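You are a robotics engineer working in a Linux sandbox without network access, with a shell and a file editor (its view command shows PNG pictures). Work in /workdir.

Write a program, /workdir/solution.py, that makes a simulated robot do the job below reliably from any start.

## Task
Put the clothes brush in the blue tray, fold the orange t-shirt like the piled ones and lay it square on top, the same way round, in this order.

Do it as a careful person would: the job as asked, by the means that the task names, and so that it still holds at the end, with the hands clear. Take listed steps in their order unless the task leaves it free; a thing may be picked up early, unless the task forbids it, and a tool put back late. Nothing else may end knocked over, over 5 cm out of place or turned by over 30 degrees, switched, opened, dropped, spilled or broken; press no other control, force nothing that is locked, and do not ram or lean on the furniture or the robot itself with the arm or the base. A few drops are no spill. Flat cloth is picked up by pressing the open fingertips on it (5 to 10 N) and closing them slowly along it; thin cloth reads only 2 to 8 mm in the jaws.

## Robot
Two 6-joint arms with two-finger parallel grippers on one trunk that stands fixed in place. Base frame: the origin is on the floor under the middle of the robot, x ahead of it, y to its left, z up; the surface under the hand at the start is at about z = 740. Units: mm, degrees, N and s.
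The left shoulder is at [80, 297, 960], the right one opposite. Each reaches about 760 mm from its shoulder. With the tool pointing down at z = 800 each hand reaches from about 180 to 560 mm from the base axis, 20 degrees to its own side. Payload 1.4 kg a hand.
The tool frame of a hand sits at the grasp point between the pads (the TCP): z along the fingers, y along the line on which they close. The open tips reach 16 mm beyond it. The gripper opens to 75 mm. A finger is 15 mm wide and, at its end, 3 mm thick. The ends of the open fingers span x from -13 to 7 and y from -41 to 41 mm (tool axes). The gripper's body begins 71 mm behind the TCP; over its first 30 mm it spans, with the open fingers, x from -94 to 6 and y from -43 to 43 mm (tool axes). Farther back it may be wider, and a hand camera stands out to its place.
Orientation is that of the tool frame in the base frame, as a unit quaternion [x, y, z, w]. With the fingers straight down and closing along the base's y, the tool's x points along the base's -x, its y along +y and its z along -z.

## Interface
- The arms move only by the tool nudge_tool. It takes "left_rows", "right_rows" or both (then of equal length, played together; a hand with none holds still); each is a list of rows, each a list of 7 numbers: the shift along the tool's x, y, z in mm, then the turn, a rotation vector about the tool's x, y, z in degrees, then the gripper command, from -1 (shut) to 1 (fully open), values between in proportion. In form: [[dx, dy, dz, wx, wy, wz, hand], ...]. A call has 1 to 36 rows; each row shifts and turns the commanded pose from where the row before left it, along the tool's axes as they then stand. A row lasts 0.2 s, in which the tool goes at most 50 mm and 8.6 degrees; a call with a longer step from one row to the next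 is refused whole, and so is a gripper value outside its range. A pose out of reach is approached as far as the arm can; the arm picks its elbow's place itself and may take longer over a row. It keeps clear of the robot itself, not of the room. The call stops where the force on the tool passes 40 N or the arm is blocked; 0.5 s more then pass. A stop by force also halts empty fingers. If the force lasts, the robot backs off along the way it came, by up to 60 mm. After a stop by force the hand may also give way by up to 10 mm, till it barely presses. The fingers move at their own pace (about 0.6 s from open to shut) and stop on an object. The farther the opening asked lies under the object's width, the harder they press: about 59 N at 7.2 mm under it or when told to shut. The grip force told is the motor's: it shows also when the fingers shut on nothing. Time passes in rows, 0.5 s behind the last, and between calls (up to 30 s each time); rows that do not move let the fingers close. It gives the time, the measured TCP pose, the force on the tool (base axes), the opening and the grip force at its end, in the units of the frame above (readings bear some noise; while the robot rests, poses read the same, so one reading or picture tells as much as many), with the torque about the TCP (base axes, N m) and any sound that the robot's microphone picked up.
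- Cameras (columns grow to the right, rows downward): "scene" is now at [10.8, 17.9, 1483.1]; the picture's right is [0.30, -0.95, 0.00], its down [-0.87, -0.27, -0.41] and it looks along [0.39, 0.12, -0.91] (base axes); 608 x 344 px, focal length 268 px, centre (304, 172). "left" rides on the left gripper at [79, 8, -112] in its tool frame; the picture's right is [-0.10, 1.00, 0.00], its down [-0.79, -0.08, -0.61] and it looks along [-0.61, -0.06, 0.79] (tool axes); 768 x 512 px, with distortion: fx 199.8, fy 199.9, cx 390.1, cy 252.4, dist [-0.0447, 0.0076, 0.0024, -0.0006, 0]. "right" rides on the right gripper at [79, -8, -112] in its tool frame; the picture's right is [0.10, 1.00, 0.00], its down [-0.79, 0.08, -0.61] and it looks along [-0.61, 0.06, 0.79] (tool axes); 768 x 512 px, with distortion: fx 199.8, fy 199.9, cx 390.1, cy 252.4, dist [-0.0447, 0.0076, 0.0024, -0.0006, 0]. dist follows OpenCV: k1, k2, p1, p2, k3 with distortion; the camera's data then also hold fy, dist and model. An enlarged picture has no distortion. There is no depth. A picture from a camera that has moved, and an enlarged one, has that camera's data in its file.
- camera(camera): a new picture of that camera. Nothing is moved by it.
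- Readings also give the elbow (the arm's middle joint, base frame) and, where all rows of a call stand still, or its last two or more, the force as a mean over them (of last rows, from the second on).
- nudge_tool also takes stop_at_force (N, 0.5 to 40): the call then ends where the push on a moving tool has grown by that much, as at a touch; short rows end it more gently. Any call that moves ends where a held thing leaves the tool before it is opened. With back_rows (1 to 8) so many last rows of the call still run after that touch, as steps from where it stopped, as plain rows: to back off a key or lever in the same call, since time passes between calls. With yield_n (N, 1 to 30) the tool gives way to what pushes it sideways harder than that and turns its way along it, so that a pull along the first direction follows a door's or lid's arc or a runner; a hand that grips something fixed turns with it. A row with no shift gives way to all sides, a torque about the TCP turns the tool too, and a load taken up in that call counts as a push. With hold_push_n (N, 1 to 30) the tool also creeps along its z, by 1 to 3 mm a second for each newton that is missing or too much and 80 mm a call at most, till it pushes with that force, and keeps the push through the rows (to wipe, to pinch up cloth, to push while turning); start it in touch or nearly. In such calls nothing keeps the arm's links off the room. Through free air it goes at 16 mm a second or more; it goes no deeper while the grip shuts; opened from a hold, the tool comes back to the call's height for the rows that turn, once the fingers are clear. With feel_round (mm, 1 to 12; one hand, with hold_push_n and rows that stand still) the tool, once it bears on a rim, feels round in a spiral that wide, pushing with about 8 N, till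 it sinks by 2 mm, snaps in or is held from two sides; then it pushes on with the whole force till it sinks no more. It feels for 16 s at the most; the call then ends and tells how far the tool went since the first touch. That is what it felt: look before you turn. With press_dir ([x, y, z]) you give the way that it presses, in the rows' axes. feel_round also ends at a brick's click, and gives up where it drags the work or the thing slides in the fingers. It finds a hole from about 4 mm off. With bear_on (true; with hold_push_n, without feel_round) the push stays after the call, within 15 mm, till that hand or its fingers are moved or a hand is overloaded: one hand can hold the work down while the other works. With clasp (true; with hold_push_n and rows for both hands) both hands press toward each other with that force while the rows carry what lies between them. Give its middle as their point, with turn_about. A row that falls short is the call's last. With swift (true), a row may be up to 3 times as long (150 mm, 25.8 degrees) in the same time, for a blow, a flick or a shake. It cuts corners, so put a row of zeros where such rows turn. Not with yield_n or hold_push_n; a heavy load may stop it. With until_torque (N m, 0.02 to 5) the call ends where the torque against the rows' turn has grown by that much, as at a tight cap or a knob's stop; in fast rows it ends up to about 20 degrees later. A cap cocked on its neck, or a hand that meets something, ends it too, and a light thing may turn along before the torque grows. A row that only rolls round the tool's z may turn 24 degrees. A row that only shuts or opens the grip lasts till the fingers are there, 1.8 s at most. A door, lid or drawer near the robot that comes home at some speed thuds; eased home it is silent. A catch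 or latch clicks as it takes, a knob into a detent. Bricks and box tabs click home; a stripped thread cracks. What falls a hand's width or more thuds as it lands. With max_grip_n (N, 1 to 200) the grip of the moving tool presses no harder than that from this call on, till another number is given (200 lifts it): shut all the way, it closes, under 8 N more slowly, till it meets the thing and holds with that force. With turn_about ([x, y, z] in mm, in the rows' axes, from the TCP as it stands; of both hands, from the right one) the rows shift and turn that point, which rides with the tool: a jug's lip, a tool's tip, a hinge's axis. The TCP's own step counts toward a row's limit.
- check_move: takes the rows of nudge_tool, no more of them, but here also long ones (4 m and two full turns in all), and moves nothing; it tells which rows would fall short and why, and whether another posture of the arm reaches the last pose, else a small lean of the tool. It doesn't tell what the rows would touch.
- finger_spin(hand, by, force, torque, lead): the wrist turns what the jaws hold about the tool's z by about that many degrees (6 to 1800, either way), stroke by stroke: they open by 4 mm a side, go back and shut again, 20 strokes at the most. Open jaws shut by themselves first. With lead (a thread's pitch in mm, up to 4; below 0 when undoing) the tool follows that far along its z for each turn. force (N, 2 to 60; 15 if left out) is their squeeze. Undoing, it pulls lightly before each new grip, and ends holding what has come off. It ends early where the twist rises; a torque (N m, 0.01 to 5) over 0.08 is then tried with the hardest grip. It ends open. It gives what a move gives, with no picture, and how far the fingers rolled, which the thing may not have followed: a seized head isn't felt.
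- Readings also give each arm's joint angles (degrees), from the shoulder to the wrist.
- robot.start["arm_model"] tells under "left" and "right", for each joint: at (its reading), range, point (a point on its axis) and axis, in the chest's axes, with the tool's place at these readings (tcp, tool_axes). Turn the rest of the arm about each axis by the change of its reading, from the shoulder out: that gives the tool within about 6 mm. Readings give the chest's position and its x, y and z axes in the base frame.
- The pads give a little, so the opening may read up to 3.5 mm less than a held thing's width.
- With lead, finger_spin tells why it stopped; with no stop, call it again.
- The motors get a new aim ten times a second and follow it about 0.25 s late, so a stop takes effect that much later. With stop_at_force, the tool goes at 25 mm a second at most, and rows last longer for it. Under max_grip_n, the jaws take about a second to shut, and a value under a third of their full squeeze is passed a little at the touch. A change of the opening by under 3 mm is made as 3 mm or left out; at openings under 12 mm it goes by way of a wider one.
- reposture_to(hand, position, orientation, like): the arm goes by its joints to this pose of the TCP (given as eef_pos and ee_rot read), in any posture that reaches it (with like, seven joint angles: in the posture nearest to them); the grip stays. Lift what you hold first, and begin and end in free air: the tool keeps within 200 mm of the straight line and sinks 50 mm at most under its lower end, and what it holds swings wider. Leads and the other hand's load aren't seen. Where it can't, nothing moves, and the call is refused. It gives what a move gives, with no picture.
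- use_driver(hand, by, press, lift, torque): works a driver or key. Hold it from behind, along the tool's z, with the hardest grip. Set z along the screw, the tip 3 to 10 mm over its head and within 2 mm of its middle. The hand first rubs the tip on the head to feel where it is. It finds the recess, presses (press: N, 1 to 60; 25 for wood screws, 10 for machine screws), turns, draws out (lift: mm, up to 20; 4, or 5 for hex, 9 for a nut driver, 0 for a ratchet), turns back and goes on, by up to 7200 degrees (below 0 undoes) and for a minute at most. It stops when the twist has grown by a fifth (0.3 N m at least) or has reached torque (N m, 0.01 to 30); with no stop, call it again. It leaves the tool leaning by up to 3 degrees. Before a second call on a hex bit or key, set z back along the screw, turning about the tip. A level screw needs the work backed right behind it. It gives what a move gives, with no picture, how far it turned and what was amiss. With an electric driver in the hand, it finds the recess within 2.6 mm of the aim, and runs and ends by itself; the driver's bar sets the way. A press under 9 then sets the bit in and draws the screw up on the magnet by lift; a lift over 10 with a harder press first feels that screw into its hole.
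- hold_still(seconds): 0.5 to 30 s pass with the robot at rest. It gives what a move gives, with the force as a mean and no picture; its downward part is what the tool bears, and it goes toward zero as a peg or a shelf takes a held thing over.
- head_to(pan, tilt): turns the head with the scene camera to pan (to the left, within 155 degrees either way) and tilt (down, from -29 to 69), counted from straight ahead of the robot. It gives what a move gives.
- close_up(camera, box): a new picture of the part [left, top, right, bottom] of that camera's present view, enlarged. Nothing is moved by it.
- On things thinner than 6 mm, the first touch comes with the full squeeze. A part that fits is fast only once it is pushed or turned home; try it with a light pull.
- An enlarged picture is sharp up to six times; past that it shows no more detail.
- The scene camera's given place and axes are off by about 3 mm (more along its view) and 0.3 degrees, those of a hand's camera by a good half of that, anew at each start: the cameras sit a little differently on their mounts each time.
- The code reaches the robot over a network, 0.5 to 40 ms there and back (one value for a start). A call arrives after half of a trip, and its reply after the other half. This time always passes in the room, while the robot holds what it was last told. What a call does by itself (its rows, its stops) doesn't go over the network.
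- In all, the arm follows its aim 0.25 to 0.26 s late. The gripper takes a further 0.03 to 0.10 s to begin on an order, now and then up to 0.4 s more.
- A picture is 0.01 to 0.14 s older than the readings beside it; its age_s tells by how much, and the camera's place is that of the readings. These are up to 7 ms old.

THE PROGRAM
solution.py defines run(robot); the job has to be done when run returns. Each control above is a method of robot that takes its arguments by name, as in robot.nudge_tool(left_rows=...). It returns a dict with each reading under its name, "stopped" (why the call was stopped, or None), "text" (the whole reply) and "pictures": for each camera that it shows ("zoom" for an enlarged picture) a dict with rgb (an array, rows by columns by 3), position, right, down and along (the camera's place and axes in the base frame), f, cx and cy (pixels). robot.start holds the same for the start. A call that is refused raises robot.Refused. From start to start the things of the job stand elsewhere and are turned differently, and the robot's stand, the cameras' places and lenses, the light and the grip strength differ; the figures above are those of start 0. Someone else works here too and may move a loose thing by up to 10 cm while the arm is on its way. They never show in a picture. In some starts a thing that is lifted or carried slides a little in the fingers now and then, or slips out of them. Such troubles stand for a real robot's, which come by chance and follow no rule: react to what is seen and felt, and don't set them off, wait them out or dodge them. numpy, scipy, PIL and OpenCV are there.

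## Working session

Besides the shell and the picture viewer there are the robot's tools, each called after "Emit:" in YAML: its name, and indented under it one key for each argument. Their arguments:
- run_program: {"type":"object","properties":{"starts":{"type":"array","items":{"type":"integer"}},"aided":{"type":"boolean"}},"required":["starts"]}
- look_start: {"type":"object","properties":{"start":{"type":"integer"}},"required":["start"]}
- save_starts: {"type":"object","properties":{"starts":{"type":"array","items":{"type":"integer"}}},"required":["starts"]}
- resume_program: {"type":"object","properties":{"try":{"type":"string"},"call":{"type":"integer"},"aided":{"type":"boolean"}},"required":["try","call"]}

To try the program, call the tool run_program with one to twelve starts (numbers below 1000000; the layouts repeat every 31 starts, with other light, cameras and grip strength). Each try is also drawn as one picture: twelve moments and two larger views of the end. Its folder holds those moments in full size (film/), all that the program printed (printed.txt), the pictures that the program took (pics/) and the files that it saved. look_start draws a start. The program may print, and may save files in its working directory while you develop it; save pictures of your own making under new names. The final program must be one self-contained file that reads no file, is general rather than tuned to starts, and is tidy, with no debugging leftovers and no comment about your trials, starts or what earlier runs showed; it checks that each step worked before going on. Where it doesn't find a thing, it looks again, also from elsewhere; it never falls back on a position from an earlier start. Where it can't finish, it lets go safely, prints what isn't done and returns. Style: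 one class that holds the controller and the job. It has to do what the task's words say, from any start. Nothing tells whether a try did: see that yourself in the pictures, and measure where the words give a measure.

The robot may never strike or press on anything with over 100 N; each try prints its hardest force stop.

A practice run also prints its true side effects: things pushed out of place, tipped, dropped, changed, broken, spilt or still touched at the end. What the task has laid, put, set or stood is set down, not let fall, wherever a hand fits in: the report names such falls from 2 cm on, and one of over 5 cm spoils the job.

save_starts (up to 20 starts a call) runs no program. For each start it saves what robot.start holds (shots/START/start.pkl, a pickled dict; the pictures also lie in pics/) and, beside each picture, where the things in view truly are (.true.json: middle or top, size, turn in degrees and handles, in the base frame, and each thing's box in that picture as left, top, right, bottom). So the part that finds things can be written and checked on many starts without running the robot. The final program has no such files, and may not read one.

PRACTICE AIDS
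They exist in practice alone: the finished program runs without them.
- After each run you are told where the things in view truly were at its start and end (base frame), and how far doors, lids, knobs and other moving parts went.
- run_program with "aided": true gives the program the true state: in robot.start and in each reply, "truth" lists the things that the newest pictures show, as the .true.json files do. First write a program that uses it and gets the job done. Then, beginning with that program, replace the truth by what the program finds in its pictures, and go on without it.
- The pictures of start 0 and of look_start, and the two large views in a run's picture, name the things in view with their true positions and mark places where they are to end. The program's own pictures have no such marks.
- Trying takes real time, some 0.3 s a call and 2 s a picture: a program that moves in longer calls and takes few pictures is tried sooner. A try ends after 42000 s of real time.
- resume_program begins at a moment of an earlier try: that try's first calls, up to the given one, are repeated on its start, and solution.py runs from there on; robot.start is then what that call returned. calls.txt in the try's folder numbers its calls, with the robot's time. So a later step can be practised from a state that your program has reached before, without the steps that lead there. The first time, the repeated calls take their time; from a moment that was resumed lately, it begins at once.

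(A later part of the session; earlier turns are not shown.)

```bash
cd /workdir/dev; cat t1.py
```

```text
from dry import *
import sys
for n in map(int,sys.argv[1:]):
    c=D(); c.things,F=layout(n); print(n,F[:2,2].round(),c.things['pile'][:2,2])
    rng=np.random.default_rng(n)
    if n>30:
        c.arms={h:c.amended(h,rng.normal(size=15)*DOUBTS*1.2) for h in HANDS}; print('   errors',[np.degrees(a['offset']).round().tolist() for a in c.arms.values()])
    c.lim=(6,88,-4,30)
    c.name='brush'; c.move_brush({'brush':0,'tray':0}); c.park()
    c.search=lambda *a:flat(F)
    def side(s):
        c.outline=flat(c.shirt); c.name=f'hem{s}'
        c.flip(s,placed(c.shirt,[24,s*170]),[24,s*(2*HEM_LINE-170)],0,0,0.8); c.park(); c.name=f'sleeve{s}'
        u,v=c.cuffs[s]; c.flip(s,placed(c.shirt,[u-35,v-s*33]),[u,2*s*SLEEVE_LINE-v],35,-25,0.65); c.park(); c.shirt=frame([-6,0],0)@c.shirt
        if s<0: c.outline=poly([(0,74),(485,105),(485,-105),(0,-74)],c.shirt)
        c.name='slide'
    def follow(m): c.shirt=m@c.shirt; c.outline=placed(m,c.outline); c.park()
    def half(): c.name='half'; c.lay_hem_on_collar(); c.park()
    c.follow_shirt=follow; c.fold_side=side; c.fold_in_half=half; c.fold_shirt()
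    goal=np.array([max(365,c.front+150),max(40,c.things['pile'][1,2]+312)]); P=placed(c.shirt,[250,0]); c.name='twist'
    c.slide({'left':(P,heading((P+goal)/2-c.shoulder('left'))+105,0)},frame(goal,-210)@frame(-P,0),-210,120); c.park()
    for a in (170,185):
        c.shirt=frame(goal,a); c.outline=rect(c.shirt,-125,125); c.name=f'carry{a}'; c.lay_on_pile(); c.park()
```

```bash
cd /workdir; ls; ls dev; wc -l dev/job.py; sed -n 1,400p dev/job.py
```

```text
dev
pics
runs
shots
solution.py
start0
__pycache__
cal1.py
cal2.py
cal3.py
cal4.py
cal5.py
cal6.py
cal7.py
cal8.py
cd.py
col.py
colfit.py
colmodel.pkl
colmodel_mir.pkl
colq.pkl
core.py
core_old.py
crop.py
dry.py
e1.py
e2.py
e3.py
ed.py
ev.py
ev2.py
exp.py
exp1.py
exp2.py
fin.py
full.py
fw.py
harness.py
hf.py
hk.py
job.py
job_v1.py
job_v10.py
job_v11.py
job_v2.py
job_v3.py
job_v4.py
job_v5.py
job_v6.py
job_v7.py
job_v8.py
job_v9.py
kin.py
lg.sh
lib.py
m0.png
m16.png
m24.png
m8.png
mkpk.py
mont.py
mp.py
multi.sh
off.py
pk.pkl
pk.py
row.py
seq.py
summ.py
t.png
t1.png
t1.py
t10.py
t11.py
t12.py
t13.py
t2.py
t3.py
t4.py
t5.py
t6.py
t7.py
t8.py
t9.py
t_hk.png
tmp
tmp_tray.py
u.png
vis.py
1055 dev/job.py
"""Puts the clothes brush in the tray, folds the t-shirt and lays it on the pile.

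First each hand looks at the flat shirt, which tells how far its arm is from where the motors read it.
The shirt lies face down. Its sides are folded in and its hem is laid on its collar. The package is then
turned round on the table, picked up by its fold and laid on the pile, which turns it face up.
Lengths are in mm and angles in degrees, save the joints' angles. Places on the shirt are (u, v):
u runs from the middle of the hem to the collar, v to the left of that line.
"""
import re
from itertools import takewhile

import cv2
import numpy as np
from scipy.spatial import cKDTree
from scipy.spatial.transform import Rotation

HANDS = ("left", "right")
UP = np.array([0.0, 0.0, 1.0])
TABLE = 740.0
PILE_TOP = TABLE + 41
BRUSH_SIZE, TRAY_SIZE, FOLDED_SIZE = (124, 40), (185, 95), (244, 215)
HEM_LINE, SLEEVE_LINE = 96, 117  # how far from the shirt's middle its sides are turned over
MAP_X, MAP_Y = (150, 880), (-680, 700)
HIDDEN = 190  # the chest hides the table up to this x
VIEWS = ((0, 60), (-20, 55), (20, 55), (0, 48))
# From over these places each hand looks at the flat shirt, to learn how far it is from where it is read.
LOOKOUTS = {"left": ((310, 400, 900), (540, 380, 900), (560, 40, 900), (420, -250, 980), (300, 40, 900)),
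            "right": ((330, -330, 900), (520, -330, 1000), (520, -60, 900), (400, 100, 900), (300, -100, 900))}

TIP = np.array([-3.0, 0.0, 16.0])
JOINTS = [0, 1, 3, 4, 5, 6]
STIFFNESS = np.array([80.0, 80.0, 80.0, 20.0, 20.0, 20.0])
# How wrong an arm's model may be: the joints' zeros, their gains (degrees a radian) and the TCP at the start.
DOUBTS = np.array([1.0, 1.0, 1.0, 3.0, 3.0, 3.0] + [0.3, 0.9, 0.3, 0.3, 0.2, 0.2] + [4.0] * 3)
# Balls that wrap an arm at the joint angles UPRIGHT: link, then x, y, z from the shoulder, then radius.
UPRIGHT = np.radians([0, 0, 90, 90, 90, 0])
BALLS = np.array([[1, 20, 0, 0, 58], [1, 20, 0, 120, 42], [1, 15, 0, 241, 57], [2, 44, 36, 315, 52],
                  [2, 44, -36, 315, 52], [2, 116, 0, 328, 40], [2, 166, 0, 328, 38], [2, 214, 0, 332, 42],
                  [3, 265, 0, 317, 52], [3, 326, 0, 255, 43], [4, 270, 0, 255, 35], [5, 267, 0, 225, 33],
                  [5, 130, 0, 202, 10], [5, 170, 0, 200, 3], [5, 225, 0, 84, 18], [5, 219, 38, 140, 4],
                  [5, 219, -38, 140, 4], [5, 308, 32, 140, 7], [5, 308, -32, 140, 7]], float)
# The corners of a gripper's body and camera, in its tool frame.
CORNERS = np.array([[6, 43, -71], [6, -43, -71], [-94, 43, -71], [-94, -43, -71],
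                    [104, 20, -100], [104, -20, -100], [75, 20, -88], [75, -20, -88]], float)


def unit(v):
    return np.asarray(v, float) / np.linalg.norm(v)


def at_height(p, z):
    return np.array([p[0], p[1], z], float)


def heading(d):
    return np.degrees(np.arctan2(d[1], d[0]))


def toward(degrees):
    return np.array([np.cos(np.radians(degrees)), np.sin(np.radians(degrees))])


def wrapped(degrees, period=360):
    return (degrees + period / 2) % period - period / 2


def turn(axis, degrees):
    return Rotation.from_rotvec(unit(axis) * np.radians(degrees)).as_matrix()


def lean(direction, degrees):
    """The rotation that swings downward fingers out in this level direction."""
    return turn([direction[1], -direction[0], 0.0], degrees)


def facing(yaw, tilt=0.0):
    """Fingers down, closing across the heading yaw, and swung out along it by tilt."""
    return lean(toward(yaw), tilt) @ turn(UP, yaw) @ np.diag([-1.0, 1.0, -1.0])


def rotvec(matrix):
    return Rotation.from_matrix(matrix).as_rotvec()


def swing(a, b):
    """The angle between two orientations."""
    return np.degrees(np.linalg.norm(rotvec(a.T @ b)))


def blend(a, b, share):
    return a @ Rotation.from_rotvec(rotvec(a.T @ b) * share).as_matrix()


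def frame(origin, degrees):
    """A frame on the table, as a 3 x 3 matrix."""
    return np.array([[*toward(degrees), 0], [*toward(degrees + 90), 0], [*origin, 1]]).T


def placed(f, points):
    return np.asarray(points, float) @ f[:2, :2].T + f[:2, 2]


def local(f, points):
    return (np.asarray(points, float) - f[:2, 2]) @ f[:2, :2]


def bearing(f):
    return heading(f[:2, 0])


def spaced(course, shares):
    """The points at these shares of the length of a course, whose points begin with x, y and z."""
    course = np.array(course, float)
    way = np.r_[0, np.cumsum(np.linalg.norm(np.diff(course[:, :3], axis=0), axis=1))]
    return [[np.interp(s * way[-1], way, column) for column in course.T] for s in shares]


def drape(hang, friction=0.4):
    """The way that lays hanging cloth of this length down flat, as pairs of the share of the way and the height.

    What still hangs forms a catenary, kept taut by the friction of what already lies.
    """
    lying = np.linspace(1, hang - 15, 30)
    pull, free = friction * lying, hang - lying
    return zip((lying + pull * np.arcsinh(free / pull)) / hang, np.hypot(free, pull) - pull)


def orange(red, green, blue):
    return (green < 0.62 * red) & (blue < 0.46 * red) & (red > 0.15)


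def brown(red, green, blue):
    return (green > 0.6 * red) & (green < 0.86 * red) & (blue < 0.72 * red) & (red > 0.12) & (red < 0.7)


def bluish(red, green, blue):
    return (blue > 1.45 * red) & (blue > 1.2 * green) & (blue > 0.1)


def whitish(*colours):
    return (np.min(colours, 0) > 0.35) & (np.min(colours, 0) > 0.7 * np.max(colours, 0))


def outlines(mask, least):
    """The outlines of the patches in a view from above, as points on the table."""
    mask = cv2.morphologyEx(mask.astype(np.uint8), cv2.MORPH_OPEN, np.ones((5, 5), np.uint8))
    found = cv2.findContours(mask, cv2.RETR_EXTERNAL, cv2.CHAIN_APPROX_NONE)[0]
    return [c[:, 0, ::-1] + np.array([MAP_X[0], MAP_Y[0]], float) for c in found if cv2.contourArea(c) > least]


def filled(outline):
    mask = np.zeros((MAP_X[1] - MAP_X[0], MAP_Y[1] - MAP_Y[0]), np.uint8)
    return cv2.fillPoly(mask, [np.round(outline - [MAP_X[0], MAP_Y[0]])[:, ::-1].astype(np.int32)], 1)


def area(outline):
    return cv2.contourArea(outline.astype(np.float32))


def box_of(outline, along=None):
    """The tightest rectangle: its frame, length and width. It runs nearest to along, or else the long way."""
    centre, size, angle = cv2.minAreaRect(outline.astype(np.float32))
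    if along is None:
        along = wrapped(angle + 90 * (size[0] < size[1]), 180)
    f = frame(centre, along + wrapped(angle - along, 90))
    return (f, *np.ptp(local(f, outline), axis=0))


def outermost(outline, direction, inset):
    """The point farthest in this direction that lies at least inset inside the outline."""
    inside = np.argwhere(cv2.distanceTransform(filled(outline), cv2.DIST_L2, 5) >= inset) + [MAP_X[0], MAP_Y[0]]
    return inside[np.argmax(inside @ direction)].astype(float)


def normals(outline):
    along = np.roll(outline, -6, 0) - np.roll(outline, 6, 0)
    return np.c_[-along[:, 1], along[:, 0]] / (np.linalg.norm(along, axis=1)[:, None] + 1e-9)


def register(old, new, motion):
    """Refines the rigid motion that takes the unchanged stretches of the old outline onto the new one."""
    tree, old_normals, new_normals = cKDTree(new), normals(old), normals(new)
    for limit in np.r_[np.linspace(40, 4, 20), [4] * 5]:
        points = placed(motion, old)
        distance, nearest = tree.query(points)
        alike = np.sum(old_normals @ motion[:2, :2].T * new_normals[nearest], 1) > 0.9
        use = (distance < limit) & alike & (points[:, 0] > 195)
        if use.sum() < 30:
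            break
        centre, normal = points[use].mean(0), new_normals[nearest[use]]
        arm = points[use] - centre
        slope = np.c_[normal, (arm[:, 0] * normal[:, 1] - arm[:, 1] * normal[:, 0]) / 200]
        gap = np.sum((new[nearest[use]] - points[use]) * normal, 1)
        step = np.linalg.solve(slope.T @ slope + 2 * np.eye(3), slope.T @ gap)
        motion = frame(centre + step[:2], np.degrees(step[2] / 200)) @ frame(-centre, 0) @ motion
    return motion


class Halt(Exception):
    """The job cannot be finished."""


class Setback(Exception):
    """One attempt at a step has failed."""


class ShirtFolder:
    def __init__(self, robot):
        self.robot, self.state = robot, robot.start
        self.models = {h: self.read_arm(robot.start["arm_model"][h], robot.start["chest position"]) for h in HANDS}
        self.arms = dict(self.models)  # the models are the arms as they are read; these become the true ones
        self.aim, self.joints, self.astray, self.gap = {}, {}, set(), dict.fromkeys(HANDS, 75.0)
        self.view = self.scene = self.shirt = self.outline = self.cuffs = self.front = None
        self.things = {}
        for hand in HANDS:
            self.read_pose(hand)
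        self.rest = {h: self.solve({h: (np.array([310.0, side * 560.0, 945.0]), facing(side * 35, 10))}, self.joints)[h]
                     for h, side in zip(HANDS, (1, -1))}

    # ------------------------------------------------------------------ kinematics

    def read_arm(self, model, chest):
        axes = np.array([unit(model["axis"][j]) for j in JOINTS])
        limits = np.radians(np.array(model["range"])[JOINTS] + [4.0, -4.0])
        limits[2, 0] = np.radians(34.0)
        arm = dict(zero=np.radians(np.array(model["at"])[JOINTS]), offset=0.0, gain=1.0, limits=limits, axes=axes,
                   cross=np.array([np.cross(np.eye(3), a) for a in axes]),
                   points=np.array(model["point"])[JOINTS] + chest, tcp=np.array(model["tcp"]) + chest,
                   tool=Rotation.from_matrix(np.array(model["tool_axes"]).T).as_matrix())
        rot, shift = (a[0, BALLS[:, 0].astype(int)] for a in self.links(arm, UPRIGHT))
        arm["balls"] = np.einsum("bji,bj->bi", rot, BALLS[:, 1:4] + at_height(arm["points"][0], chest[2]) - shift)
        return arm

    def amended(self, hand, errors):
        """The arm whose model has these errors, listed as in DOUBTS."""
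        model = self.models[hand]
        arm = dict(model, offset=np.radians(errors[:6]), gain=1 + np.radians(errors[6:12]))
        shift = model["tcp"] + errors[12:] - self.tool(arm, model["zero"])[0][0]
        return dict(arm, points=model["points"] + shift, tcp=model["tcp"] + shift)

    def shoulder(self, hand):
        return self.arms[hand]["points"][0, :2]

    @staticmethod
    def links(arm, q):
        """How each link is turned and shifted against the arm's model, for a batch of joint sets."""
        angles = (np.atleast_2d(q) - arm["zero"]) * arm["gain"] + arm["offset"]
        rots, shifts = [np.tile(np.eye(3), (len(angles), 1, 1))], [np.zeros((len(angles), 3))]
        for k, point, angle in zip(arm["cross"], arm["points"], angles.T[..., None, None]):
            rots.append(rots[-1] @ (np.eye(3) + np.sin(angle) * k + (1 - np.cos(angle)) * (k @ k)))
            shifts.append(shifts[-1] + (rots[-2] - rots[-1]) @ point)
        return np.stack(rots[1:], 1), np.stack(shifts[1:], 1)

    def tool(self, arm, q):
        """TCP and tool axes, for a batch of joint sets."""
        rot, shift = self.links(arm, q)
        return rot[:, 5] @ arm["tcp"] + shift[:, 5], rot[:, 5] @ arm["tool"]

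    def balls(self, hand, q):
        """The centres of the balls that wrap the arm, for a batch of joint sets."""
        rot, shift = (a[:, BALLS[:, 0].astype(int)] for a in self.links(self.models[hand], q))
        return np.einsum("nbij,bj->nbi", rot, self.models[hand]["balls"]) + shift

    def pose(self, hand, q):
        """Fingertip place and tool axes at these joints."""
        (tcp,), (rot,) = self.tool(self.arms[hand], q)
        return tcp + rot @ TIP, rot

    def misreading(self, hand, arm, q):
        """The rotation and shift that take the hand from where it is read at these joints to where this arm has it."""
        (tcp,), (rot,) = self.tool(arm, q)
        (read_tcp,), (read_rot,) = self.tool(self.models[hand], q)
        return rot @ read_rot.T, tcp - rot @ read_rot.T @ read_tcp

    def pressing(self, hand, q, force):
        """The joint aim that makes the soft arm press straight down with this force."""
        arm = self.arms[hand]
        rot, shift = self.links(arm, q)
        tcp = rot[:, 5] @ arm["tcp"] + shift[:, 5]
        lever = tcp[:, None] - np.einsum("nlij,lj->nli", rot, arm["points"]) - shift
        rise = np.cross(np.einsum("nlij,lj->nli", rot, arm["axes"]), lever)[..., 2]
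        return q - (force * rise / 1000 / STIFFNESS).reshape(np.shape(q))

    def pressed(self, joints, force):
        return {h: self.pressing(h, q, force) for h, q in joints.items()}

    @staticmethod
    def room(shapes):
        """How far the balls are from the other arm's, and from the robot's body."""
        radii = BALLS[:, 4]
        apart = np.linalg.norm(shapes["left"][:, :, None] - shapes["right"][:, None], axis=-1) - radii[:, None] - radii
        gaps = [apart.reshape(len(apart), -1) - 16]
        for centres in shapes.values():
            x, y, z = np.broadcast_to(centres, (len(apart),) + centres.shape[1:])[:, 8:].transpose(2, 0, 1)
            ahead, above = x - 164, z - 861
            chest = np.hypot(np.maximum(ahead, 0), np.maximum(above, 0)) + np.minimum(np.maximum(ahead, above), 0)
            shoulder = np.sqrt((x - 64) ** 2 + (np.abs(y) - 299) ** 2 + np.maximum(z - 1017, 0) ** 2) - 60
            gaps += [chest - radii[8:] - 12, shoulder - radii[8:] - 14]
        return np.concatenate(gaps, 1)

    def ground(self, points):
        """The height of the table under these points, with the pile and the tray on it."""
        height = np.full(points.shape[:-1], TABLE)
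        for name, size in (("pile", FOLDED_SIZE), ("tray", TRAY_SIZE)):
            if name in self.things:
                beyond = (np.abs(local(self.things[name], points[..., :2])) - np.array(size) / 2).max(-1)
                height = np.maximum(height, PILE_TOP - np.maximum(beyond - 15, 0))
        return height

    def solve(self, goals, start, force=0.0, level=False, margin=0.0):
        """Joints that bring each hand's fingertips to its goal, with the tool turned as near to the wish as can be.

        With level, both fingertips stay at one height; with force, the arm also keeps clear while it presses.
        """
        hands = list(goals)
        before = q = np.concatenate([start[h] for h in hands])
        low, high = np.concatenate([self.arms[h]["limits"] for h in hands]).T
        idle = {h: self.balls(h, start[h]) for h in HANDS}

        def misfit(batch):
            shapes, pressed = dict(idle), dict(idle)
            terms = [0.3 * (batch - before), 300 * (batch - np.clip(batch, low, high))]
            for i, hand in enumerate(hands):
                joints = batch[:, 6 * i:6 * i + 6]
                (tcp, rot), shapes[hand] = self.tool(self.arms[hand], joints), self.balls(hand, joints)
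                corners = tcp[:, None] + CORNERS @ rot.transpose(0, 2, 1)
                terms += [tcp + rot @ TIP - goals[hand][0], 6.0 * rotvec(rot @ goals[hand][1].T),
                          np.minimum(corners[..., 2] - TABLE - 1.3 * (self.ground(corners) - TABLE) - 10, 0)]
                if level:
                    terms.append(100.0 * rot[:, 2:, 1])
                if force:
                    pressed[hand] = self.balls(hand, self.pressing(hand, joints, force))
            terms += [np.minimum(self.room(s) - margin, 0) for s in ((shapes, pressed) if force else (shapes,))]
            return np.concatenate(terms, 1)

        probe, damping = np.vstack([np.zeros(len(q)), 1e-5 * np.eye(len(q))]), 1.0
        terms = misfit(q + probe)
        for count in range(60):
            slope = (terms[1:] - terms[0]) / 1e-5
            step = -np.linalg.solve(slope @ slope.T + damping * np.eye(len(q)), slope @ terms[0])
            step *= min(1.0, 0.3 / max(np.abs(step).max(), 1e-9))
            trial = misfit(q + step + probe)
            slack = 40.0 if damping <= 1.0 and count < 25 else 0.0
            if trial[0] @ trial[0] < terms[0] @ terms[0] + slack:
                q, terms, damping = q + step, trial, max(damping / 4, 1.0)
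            else:
                damping *= 8
            if np.abs(step).max() < 1e-3:
                break
        return {h: q[6 * i:6 * i + 6] for i, h in enumerate(hands)}

    def reach(self, goals, **limits):
        """Joints for these goals, sought for each arm alone from a posture in the middle of its ranges."""
        alone = {}
        for hand, goal in goals.items():
            arm = self.arms[hand]
            pan = heading(goal[0] - arm["points"][0]) - heading(arm["points"][3] - arm["points"][0])
            seed = np.r_[arm["zero"][0] + np.radians(pan) * arm["axes"][0, 2], np.radians([45, 85, 40, 90, 0])]
            alone.update(self.solve({hand: goal}, {**self.rest, hand: seed}, **limits))
        return self.solve(goals, alone, **limits) if len(goals) > 1 else alone

    def plan(self, waypoints, start=None, **limits):
        """Joint sets along a list of goals."""
        now, steps = {**self.joints, **(start or {})}, []
        for goals in waypoints:
            steps.append(self.solve(goals, now, **limits))
            now.update(steps[-1])
        return steps

    def transit(self, target, clear=TABLE + 120):
        """Joint sets that lead to the target by a way that keeps the fingers high."""
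        shares, ways = np.linspace(0, 1, 41), {}
        for hand, q in target.items():
            tcp, rot = self.tool(self.arms[hand], self.joints[hand] + shares[:, None] * (q - self.joints[hand]))
            tips = tcp + rot @ TIP
            straight = tips[0] + shares[:, None] * (tips[-1] - tips[0])
            tips[:, :2] = np.where(straight[:, :1] > tips[:, :1], straight[:, :2], tips[:, :2])
            cones = [tips[i, 2] + np.linalg.norm(tips[:, :2] - tips[i, :2], axis=1) for i in (0, -1)]
            tips[:, 2] = np.maximum(straight[:, 2], np.minimum(clear, np.minimum(*cones)))
            ways[hand] = (tips, rot)
        effort = np.max([np.maximum(np.linalg.norm(np.diff(t, axis=0), axis=1) / 42,
                                    np.linalg.norm(rotvec(r[:-1].transpose(0, 2, 1) @ r[1:]), axis=1) / 0.125)
                         for t, r in ways.values()], axis=0)
        picks = np.nonzero(np.diff(np.floor(np.r_[0, np.cumsum(effort)])))[0] + 1
        waypoints = [{h: (t[i], r[i]) for h, (t, r) in ways.items()} for i in picks if i < 40]
        return self.plan(waypoints, margin=8.0) + [target]

    def tilt_for(self, hand, spot, least=0.0):
        """How far the fingers must swing out for the arm to reach this spot on the table."""
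        return float(np.clip((np.linalg.norm(spot - self.shoulder(hand)) - 440) / 5.2, least, 42))

    # ------------------------------------------------------------------ motion

    def read_joints(self, hand):
        return np.radians(np.array(self.state[hand + "_joint angles"])[JOINTS])

    def read_pose(self, hand):
        self.aim[hand] = (np.array(self.state[hand + "_eef_pos"], float),
                          Rotation.from_quat(self.state[hand + "_ee_rot"]).as_matrix())
        self.joints[hand] = self.read_joints(hand)
```

```bash
cd /workdir; sed -n 400,740p dev/job.py
```

```text
        self.joints[hand] = self.read_joints(hand)

    def read_tip(self, hand):
        return self.pose(hand, self.read_joints(hand))[0]

    def shortfall(self):
        """By how much each soft arm now rests off its aim."""
        return {h: np.clip(self.pose(h, self.joints[h])[0] - self.read_tip(h), -15, 15) for h in HANDS}

    def rows_for(self, steps, gaps):
        """The rows of nudge_tool for these joint sets and openings, and what is commanded after each row."""
        aim, rows, ends = dict(self.aim), {h: [] for h in steps[0]}, []
        for step, gap in zip(steps, gaps):
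            goal = {h: [a[0] for a in self.tool(self.models[h], q)] for h, q in step.items()}
            parts = max(max(np.linalg.norm(p - aim[h][0]) / 49, np.linalg.norm(rotvec(aim[h][1].T @ r)) / 0.148)
                        for h, (p, r) in goal.items())
            for remaining in range(int(parts) + 1, 0, -1):
                for hand, (p, r) in goal.items():
                    p0, r0 = aim[hand]
                    p1, r1 = aim[hand] = (p0 + (p - p0) / remaining, blend(r0, r, 1 / remaining))
                    grip = (self.gap[hand] if gap is None else gap) / 37.5 - 1
                    rows[hand].append(np.r_[r0.T @ (p1 - p0), np.degrees(rotvec(r0.T @ r1)), grip].tolist())
                ends.append((dict(aim), step, gap))
        return rows, ends

    def play(self, steps, gaps=None):
        """Moves through these joint sets; gaps is the opening, or one for each set."""
        rows, ends = self.rows_for(steps, gaps if isinstance(gaps, list) else [gaps] * len(steps))
        done = 0
        while done < len(ends):
            self.state = self.robot.nudge_tool(**{h + "_rows": r[done:done + 36] for h, r in rows.items()})
            short = re.search(r"out of reach[^\n]*?row (\d+)", self.state["text"])
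            done = min(done + (int(short[1]) if short else 36), len(ends))
            aim, step, gap = ends[done - 1]
            self.aim.update(aim)
            self.joints.update(step)
            if gap is not None:
                self.gap.update(dict.fromkeys(rows, gap))
            if short or self.state["stopped"]:
                self.astray.update(rows)
            if self.state["stopped"]:
                for hand in rows:
                    self.read_pose(hand)
                raise Setback(self.state["stopped"])

    def park(self):
        """Takes the hands out of the camera's way, and sets anew the aim of one that fell short of it."""
        away = {h: q for h, q in self.rest.items() if np.abs(q - self.joints[h]).max() > 0.05}
        if away:
            self.play(self.transit(away), 75.0)
        for hand in sorted(self.astray):
            position, rot = self.aim[hand]
            self.state = self.robot.reposture_to(
                hand=hand, position=position.tolist(), orientation=Rotation.from_matrix(rot).as_quat().tolist(),
                like=np.insert(np.degrees(self.joints[hand]), 2, 0.0).tolist())
        self.astray.clear()

    def raised(self, joints, heights, back=0.0, **limits):
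        """Joint sets with the hands at these heights over their place, drawn back along the fingers by a share."""
        now = {h: self.pose(h, q) for h, q in joints.items()}
        return self.plan([{h: (p + d * ((1 - back) * UP - back * r[:, 2]), r) for h, (p, r) in now.items()}
                          for d in heights], joints, **limits)

    def release(self, hands, gap=25.0):
        here = {h: self.joints[h] for h in hands}
        self.play([here] * 3 + self.raised(here, (12, 30, 55, 80, 105), back=0.6), gap)

    def let_go(self):
        """Sets down whatever the hands hold, opens them and lifts them clear."""
        for hand in HANDS:
            if self.gap[hand] < 1 and self.holds(hand):
                tip, rot = self.pose(hand, self.joints[hand])
                heights = np.arange(tip[2], self.ground(tip[None])[0] + 10, -15.0)
                if len(heights):
                    self.play(self.plan([{hand: (at_height(tip, z), rot)} for z in heights]))
        low = [h for h in HANDS if self.pose(h, self.joints[h])[0][2] < TABLE + 120]
        if low:
            self.release(low, 60.0)

    def holds(self, hand, thickness=0.7):
        return self.state[hand + "_grip_width"] > thickness

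    def gather(self, press):
        """Closes the pressed fingers in small steps, and goes on when the rising cloth jumps between them."""
        for remaining in range(3, -1, -1):
            width = min(self.state[h + "_grip_width"] for h in press)
            gaps = np.arange(width, 12, -6).tolist() + [0.0, 0.0]
            try:
                return self.play([press] * len(gaps), gaps)
            except Setback as stop:
                if not remaining or "left the tool" not in str(stop):
                    raise

    def pinch(self, goals, gap=30.0, force=8.0, z=TABLE + 1, thickness=0.7):
        """Presses the open fingertips on the cloth at these goals (place, tool axes) and closes them slowly.

        The hands first touch lightly, which tells the height, and their own cameras correct the place. A hand that
        gets less than this thickness tries again farther in. Gives for each hand its tool axes and its correction.
        """
        down = self.reach({h: (at_height(p, z), r) for h, (p, r) in goals.items()}, level=True, force=force)
        above = self.raised(down, (55, 28, 12), level=True)
        self.play(self.transit(above[0]) + above[1:] + [down] + [self.pressed(down, 3.5)] * 2, gap)
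        self.joints.update(down)
        if self.moved(self.outline, orange):
            raise Setback("the t-shirt has been moved")
        grips, floors = {}, {h: np.clip(self.read_tip(h)[2], z - 10, z + 10) for h in goals}
        for miss in range(3):
            spots = {h: p + 3 * miss * unit(self.outline.mean(0) - p) for h, (p, _) in goals.items() if h not in grips}
            spots = {h: p + self.sight_error(h, p) for h, p in spots.items()}
            touch = {h: self.joints[h] for h in spots}
            down = self.solve({h: (at_height(p, floors[h]), goals[h][1]) for h, p in spots.items()},
                              self.joints, level=True, force=force)
            hop = self.raised(touch, (16, 16), level=True) + self.raised(down, (16, 16, 6), level=True)
            press = self.pressed(down, force + miss)
            self.play([touch] + hop + [down] + [press] * 2, gap)
            self.gather(press)
            self.joints.update(down)
            grips.update({h: (self.pose(h, q)[1], spots[h] - goals[h][0])
                          for h, q in down.items() if self.holds(h, thickness)})
            empty = {h: q for h, q in down.items() if h not in grips}
            if not empty:
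                return grips
            hop = self.raised(empty, (8, 16, 16, 16, 6), level=True)
            self.play(hop + [empty] + [self.pressed(empty, 3.5)] * 2, [0.0] * 2 + [gap] * 6)
            self.joints.update(empty)
        self.release(goals)
        raise Setback("the pinch missed the cloth")

    def slide(self, spots, motion, angle, detour=0.0, force=4.0):
        """Presses open hands on the cloth at these spots (place, yaw, tilt) and takes it along by a motion.

        The motion turns by angle. Cloth turns under a hand more easily while it travels, so the way may bow out
        to the left by detour.
        """
        start = np.mean([spot[0] for spot in spots.values()], 0)
        shift = placed(motion, start) - start
        waypoints = []
        for s in np.linspace(0, 1, int(max(abs(angle) / 4.5, (np.linalg.norm(shift) + 2 * detour) / 12)) + 3):
            carrier = frame(start + shift * s + [0, detour * np.sin(np.pi * s)], angle * s)
            waypoints.append({h: (at_height(placed(carrier, p - start), TABLE + 4), facing(yaw + angle * s, tilt))
                              for h, (p, yaw, tilt) in spots.items()})
        steps = self.plan(waypoints, self.reach(waypoints[0], level=True, force=force), level=True, force=force)
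        above = self.raised(steps[0], (15, 55), level=True)
        presses = [self.pressed(step, force) for step in steps]
        self.play(self.transit(above[1]) + [above[0], steps[0], presses[0]], 75.0)
        self.play(presses + [steps[-1]] + self.raised(steps[-1], (20, 50, 80)))

    # ------------------------------------------------------------------ pictures

    @staticmethod
    def project(picture, points):
        ray = np.asarray(points, float) - picture["position"]
        depth = np.maximum(ray @ picture["along"], 1.0)
        x, y = ray @ picture["right"] / depth, ray @ picture["down"] / depth
        k1, k2, p1, p2, _ = picture.get("dist", np.zeros(5))
        square = np.minimum(x * x + y * y, 9.0)
        radial = 1 + k1 * square + k2 * square ** 2
        return np.stack([picture["cx"] + picture["f"] * (x * radial + 2 * p1 * x * y + p2 * (square + 2 * x * x)),
                         picture["cy"] + picture["f"] * (y * radial + 2 * p2 * x * y + p1 * (square + 2 * y * y))], -1)

    def photograph(self, view=VIEWS[0], xs=(180, 850), ys=(-590, 600)):
        """An enlarged picture of this part of the table, with the head at this pan and tilt."""
        if view != self.view:
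            self.view, self.state = view, self.robot.head_to(pan=view[0], tilt=view[1])
            self.scene = self.robot.camera(camera="scene")["pictures"]["scene"]
        pixels = self.project(self.scene, [[x, y, TABLE] for x in xs for y in ys])
        size = self.scene["rgb"].shape[1::-1]
        box = np.r_[np.clip(pixels.min(0), 0, size), np.clip(pixels.max(0), 0, size)]
        return self.robot.close_up(camera="scene", box=box.tolist())["pictures"]["zoom"]

    def from_above(self, picture, z, xs=MAP_X, ys=MAP_Y):
        """The picture as a map of the plane at height z, 1 mm a cell: red, green and blue, with the table as white."""
        def colours(x, y):
            x, y = np.meshgrid(x, y, indexing="ij")
            pixels = self.project(picture, np.stack([x, y, np.full(x.shape, z)], -1)).astype(np.float32) - 0.5
            return cv2.remap(picture["rgb"], pixels[..., 0], pixels[..., 1], cv2.INTER_LINEAR).astype(np.float32)

        sample = colours(np.arange(200, 800, 5), np.arange(-480, 500, 5)).reshape(-1, 3)
        brightness = sample.min(1)
        white = np.median(sample[brightness >= np.percentile(brightness[brightness > 0], 75)], 0)
        return cv2.GaussianBlur(colours(np.arange(*xs), np.arange(*ys)) / white, (0, 0), 1.0).transpose(2, 0, 1)

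    def hand_picture(self, hand):
        """A picture of this hand's camera, with the camera's place as the true arm has it."""
        picture = self.robot.camera(camera=hand)["pictures"][hand]
        rot, shift = self.misreading(hand, self.arms[hand], self.read_joints(hand))
        return {**picture, "position": rot @ picture["position"] + shift,
                **{axis: rot @ picture[axis] for axis in ("right", "down", "along")}}

    def sighting(self, hand):
        """The hand's joints, its camera's place, and the rays from there to the edge of the flat shirt."""
        picture = self.robot.camera(camera=hand)["pictures"][hand]
        view = self.from_above(picture, TABLE + 3)
        bare = cv2.dilate(whitish(*view).astype(np.uint8), np.ones((13, 13), np.uint8)) > 0
        points = np.vstack(outlines(orange(*view), 300) + [np.zeros((0, 2))])[::5]
        points = points[bare[tuple((points - [MAP_X[0], MAP_Y[0]]).astype(int).T)]]
        rays = np.c_[points, np.full(len(points), TABLE + 3)] - picture["position"]
        return self.read_joints(hand), np.array(picture["position"]), rays[np.linalg.norm(rays, axis=1) < 700]

    def fit_arm(self, hand, sightings):
        """The arm that best lays these sightings on the shirt's mapped outline, and the share of them that fit."""
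        tree, across = cKDTree(self.outline), normals(self.outline)
        rays = np.vstack([rays for _, _, rays in sightings])
        degrees_per_mm = np.degrees(-rays[:, 2] / np.sum(rays ** 2, 1))

        def landing(errors):
            arm, points = self.amended(hand, errors * DOUBTS), []
            for q, camera, seen in sightings:
                rot, shift = self.misreading(hand, arm, q)
                eye, turned = rot @ camera + shift, seen @ rot.T
                points.append(eye[:2] + turned[:, :2] * (eye[2] - TABLE - 3) / np.maximum(-turned[:, 2:], 1.0))
            return np.vstack(points)

        errors, basis = np.zeros(len(DOUBTS)), np.eye(len(DOUBTS))
        for scale in np.geomspace(4.0, 0.3, 20):
            points = landing(errors)
            distance, nearest = tree.query(points)
            use = (distance < 70) & (self.outline[nearest, 0] > HIDDEN + 15)
            normal = across[nearest] * degrees_per_mm[:, None]
            miss = np.sum((points - self.outline[nearest]) * normal, 1)[use]
            slope = np.array([np.sum((landing(errors + 0.01 * e) - points) * normal, 1)[use] / 0.01 for e in basis])
            weights = 0.25 * scale ** 2 / (scale ** 2 + miss ** 2) ** 2
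            errors -= np.linalg.solve(slope * weights @ slope.T + basis, slope @ (weights * miss) + errors)
        return self.amended(hand, errors * DOUBTS), np.sum(np.abs(miss) < 0.6) / max(len(miss), 200)

    def sight_error(self, hand, spot, window=60, play=24):
        """How far the hand, which touches the table, must move to be at this spot of the shirt's mapped outline."""
        picture, (x, y) = self.hand_picture(hand), np.round(spot).astype(int)
        tip, slant = self.read_tip(hand), abs(self.aim[hand][1][2, 0])
        xs, ys = (x - window, x + window + 1), (y - window, y + window + 1)
        view = self.from_above(picture, tip[2] + 2 - 10 * slant, xs, ys)
        wide = window + play
        mapped = np.zeros((2 * wide + 1,) * 2, np.float32)
        cv2.fillPoly(mapped, [np.round(self.outline - [x - wide, y - wide])[:, ::-1].astype(np.int32)], 2.0)
        mapped = (mapped - 1) * (np.arange(x - wide, x + wide + 1) > HIDDEN + 4).astype(np.float32)[:, None]
        seen = (orange(*view).astype(np.float32) - whitish(*view)) * (np.arange(*xs) > HIDDEN + 12)[:, None]
        shifts = np.stack(np.meshgrid(*[np.arange(play, -play - 1, -1.0)] * 2, indexing="ij"), -1)
        score = cv2.matchTemplate(mapped, seen.astype(np.float32), cv2.TM_CCORR) - 0.6 * np.sum(shifts ** 2, -1)
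        return shifts[np.unravel_index(np.argmax(score), score.shape)] + 0.6 * self.shortfall()[hand][:2]

    def search(self, name, finder):
        """What the finder makes of a picture of the table, from the first view in which it finds anything."""
        self.park()
        for view in VIEWS:
            found = finder(self.photograph(view))
            if found is not None:
                return found
        raise Halt(f"the {name} cannot be found")

    def find_box(self, picture, colour, size, z):
        """The outline of the patch of this colour, in the right arm's reach, that is most like a box of this size."""
        found = [o for o in outlines(colour(*self.from_above(picture, z)), 0.2 * size[0] * size[1])
                 if np.linalg.norm(o.mean(0) - self.shoulder("right")) < 770]
        misfits = [np.abs(np.array(box_of(o)[1:]) - size - 3).max() for o in found]
        return found[int(np.argmin(misfits))] if found and min(misfits) < 32 else None

    def find_things(self, picture, names):
        """Notes the frames of these things; gives their outlines, or None if one of them is not seen."""
        kinds = dict(brush=(brown, BRUSH_SIZE, TABLE + 23), tray=(bluish, TRAY_SIZE, TABLE + 14),
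                     pile=(orange, FOLDED_SIZE, TABLE + 22))
        found = {name: self.find_box(picture, *kinds[name]) for name in names}
        if any(o is None for o in found.values()):
            return None
        self.things.update({name: box_of(o, 0 if name == "pile" else None)[0] for name, o in found.items()})
        return found

    def moved(self, outline, colour, z=TABLE + 5):
        """Whether the thing that had this outline now shows outside it; a hand may hide some of it."""
        beside = cv2.distanceTransform(1 - filled(outline), cv2.DIST_L2, 3)
        for patch in outlines(colour(*self.from_above(self.photograph(self.view), z)), 150):
            spread = beside[filled(patch) > 0]
            on_pile = colour is orange and self.on_pile(patch.mean(0))
            if not on_pile and spread.min() < 70 and np.sum(spread > 8) > 250:
                return True
        return False

    def on_pile(self, point):
        return np.all(np.abs(local(self.things["pile"], point)) < np.array(FOLDED_SIZE) / 2 + 20)

    def follow_pile(self, picture):
        """Brings the pile's frame up to date, if the picture shows all of the pile."""
        for outline in outlines(orange(*self.from_above(picture, TABLE + 22)), 40000):
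            box, *size = box_of(outline, 0)
            near = np.linalg.norm(box[:2, 2] - self.things["pile"][:2, 2]) < 130
            if near and np.abs(np.subtract(size, FOLDED_SIZE)).max() < 15:
                self.things["pile"] = box

    def find_shirt(self, picture):
        self.follow_pile(picture)
        found = outlines(orange(*self.from_above(picture, TABLE + 5)), 25000)
        return max((o for o in found if not self.on_pile(o.mean(0))), key=area, default=None)

    def inspect_pile(self, z):
        """The outline of the pile and the frame of the white print on its top, which lies at height z."""
        self.park()
        x, y = self.things["pile"][:2, 2]
        picture = self.photograph(VIEWS[0], (x - 190, x + 240), (y - 240, y + 200))
        red, green, blue = self.from_above(picture, z)
        patches = [o for o in outlines(orange(red, green, blue), 30000) if self.on_pile(o.mean(0))]
        if not patches:
            raise Halt("the pile cannot be found")
        outline = max(patches, key=area)
        inside = cv2.distanceTransform(filled(outline), cv2.DIST_L2, 3) > 28
        weights = np.maximum(blue - np.median(blue[inside]) - 0.1, 0)[inside]
        if weights.sum() < 100:
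            return outline, None
        points = np.argwhere(inside) + [MAP_X[0], MAP_Y[0]]
        line = np.linalg.eigh(np.cov(points.T, aweights=weights))[1][:, 1]
        return outline, frame(np.average(points, 0, weights), wrapped(heading(line) - 90, 180))

    def follow_shirt(self, motion=np.eye(3)):
        """Looks at the shirt and moves its frame along with the stretches of its outline that have not changed."""
        before, self.outline = self.outline, self.search("t-shirt", self.find_shirt)
        self.shirt = register(before, self.outline, motion) @ self.shirt

    def edge(self, side, low, high):
        """How far the shirt reaches out to this side between two values of u."""
        u, v = local(self.shirt, self.outline).T
        return np.max(side * v[(u > low) & (u < high)], initial=0.0)

    # ------------------------------------------------------------------ the job

    def run(self):
        steps = [("put the brush in the tray", self.stow_brush), ("fold the t-shirt", self.fold_shirt),
                 ("lay the t-shirt on the pile", self.stack_shirt)]
        try:
            self.search("tray or pile", lambda p: self.find_things(p, ("tray", "pile")))
            for hand in HANDS:
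                self.attempt(self.calibrate, hand)
            while steps:
                steps[0][1]()
                steps.pop(0)
        except (Halt, Setback, self.robot.Refused) as trouble:
            print("Not done: " + "; ".join(name for name, _ in steps) + f" ({trouble}).")
            try:
                self.let_go()
                self.park()
            except (Setback, self.robot.Refused) as further:
                print(f"The hands could not be parked ({further}).")

    def attempt(self, action, *arguments):
```

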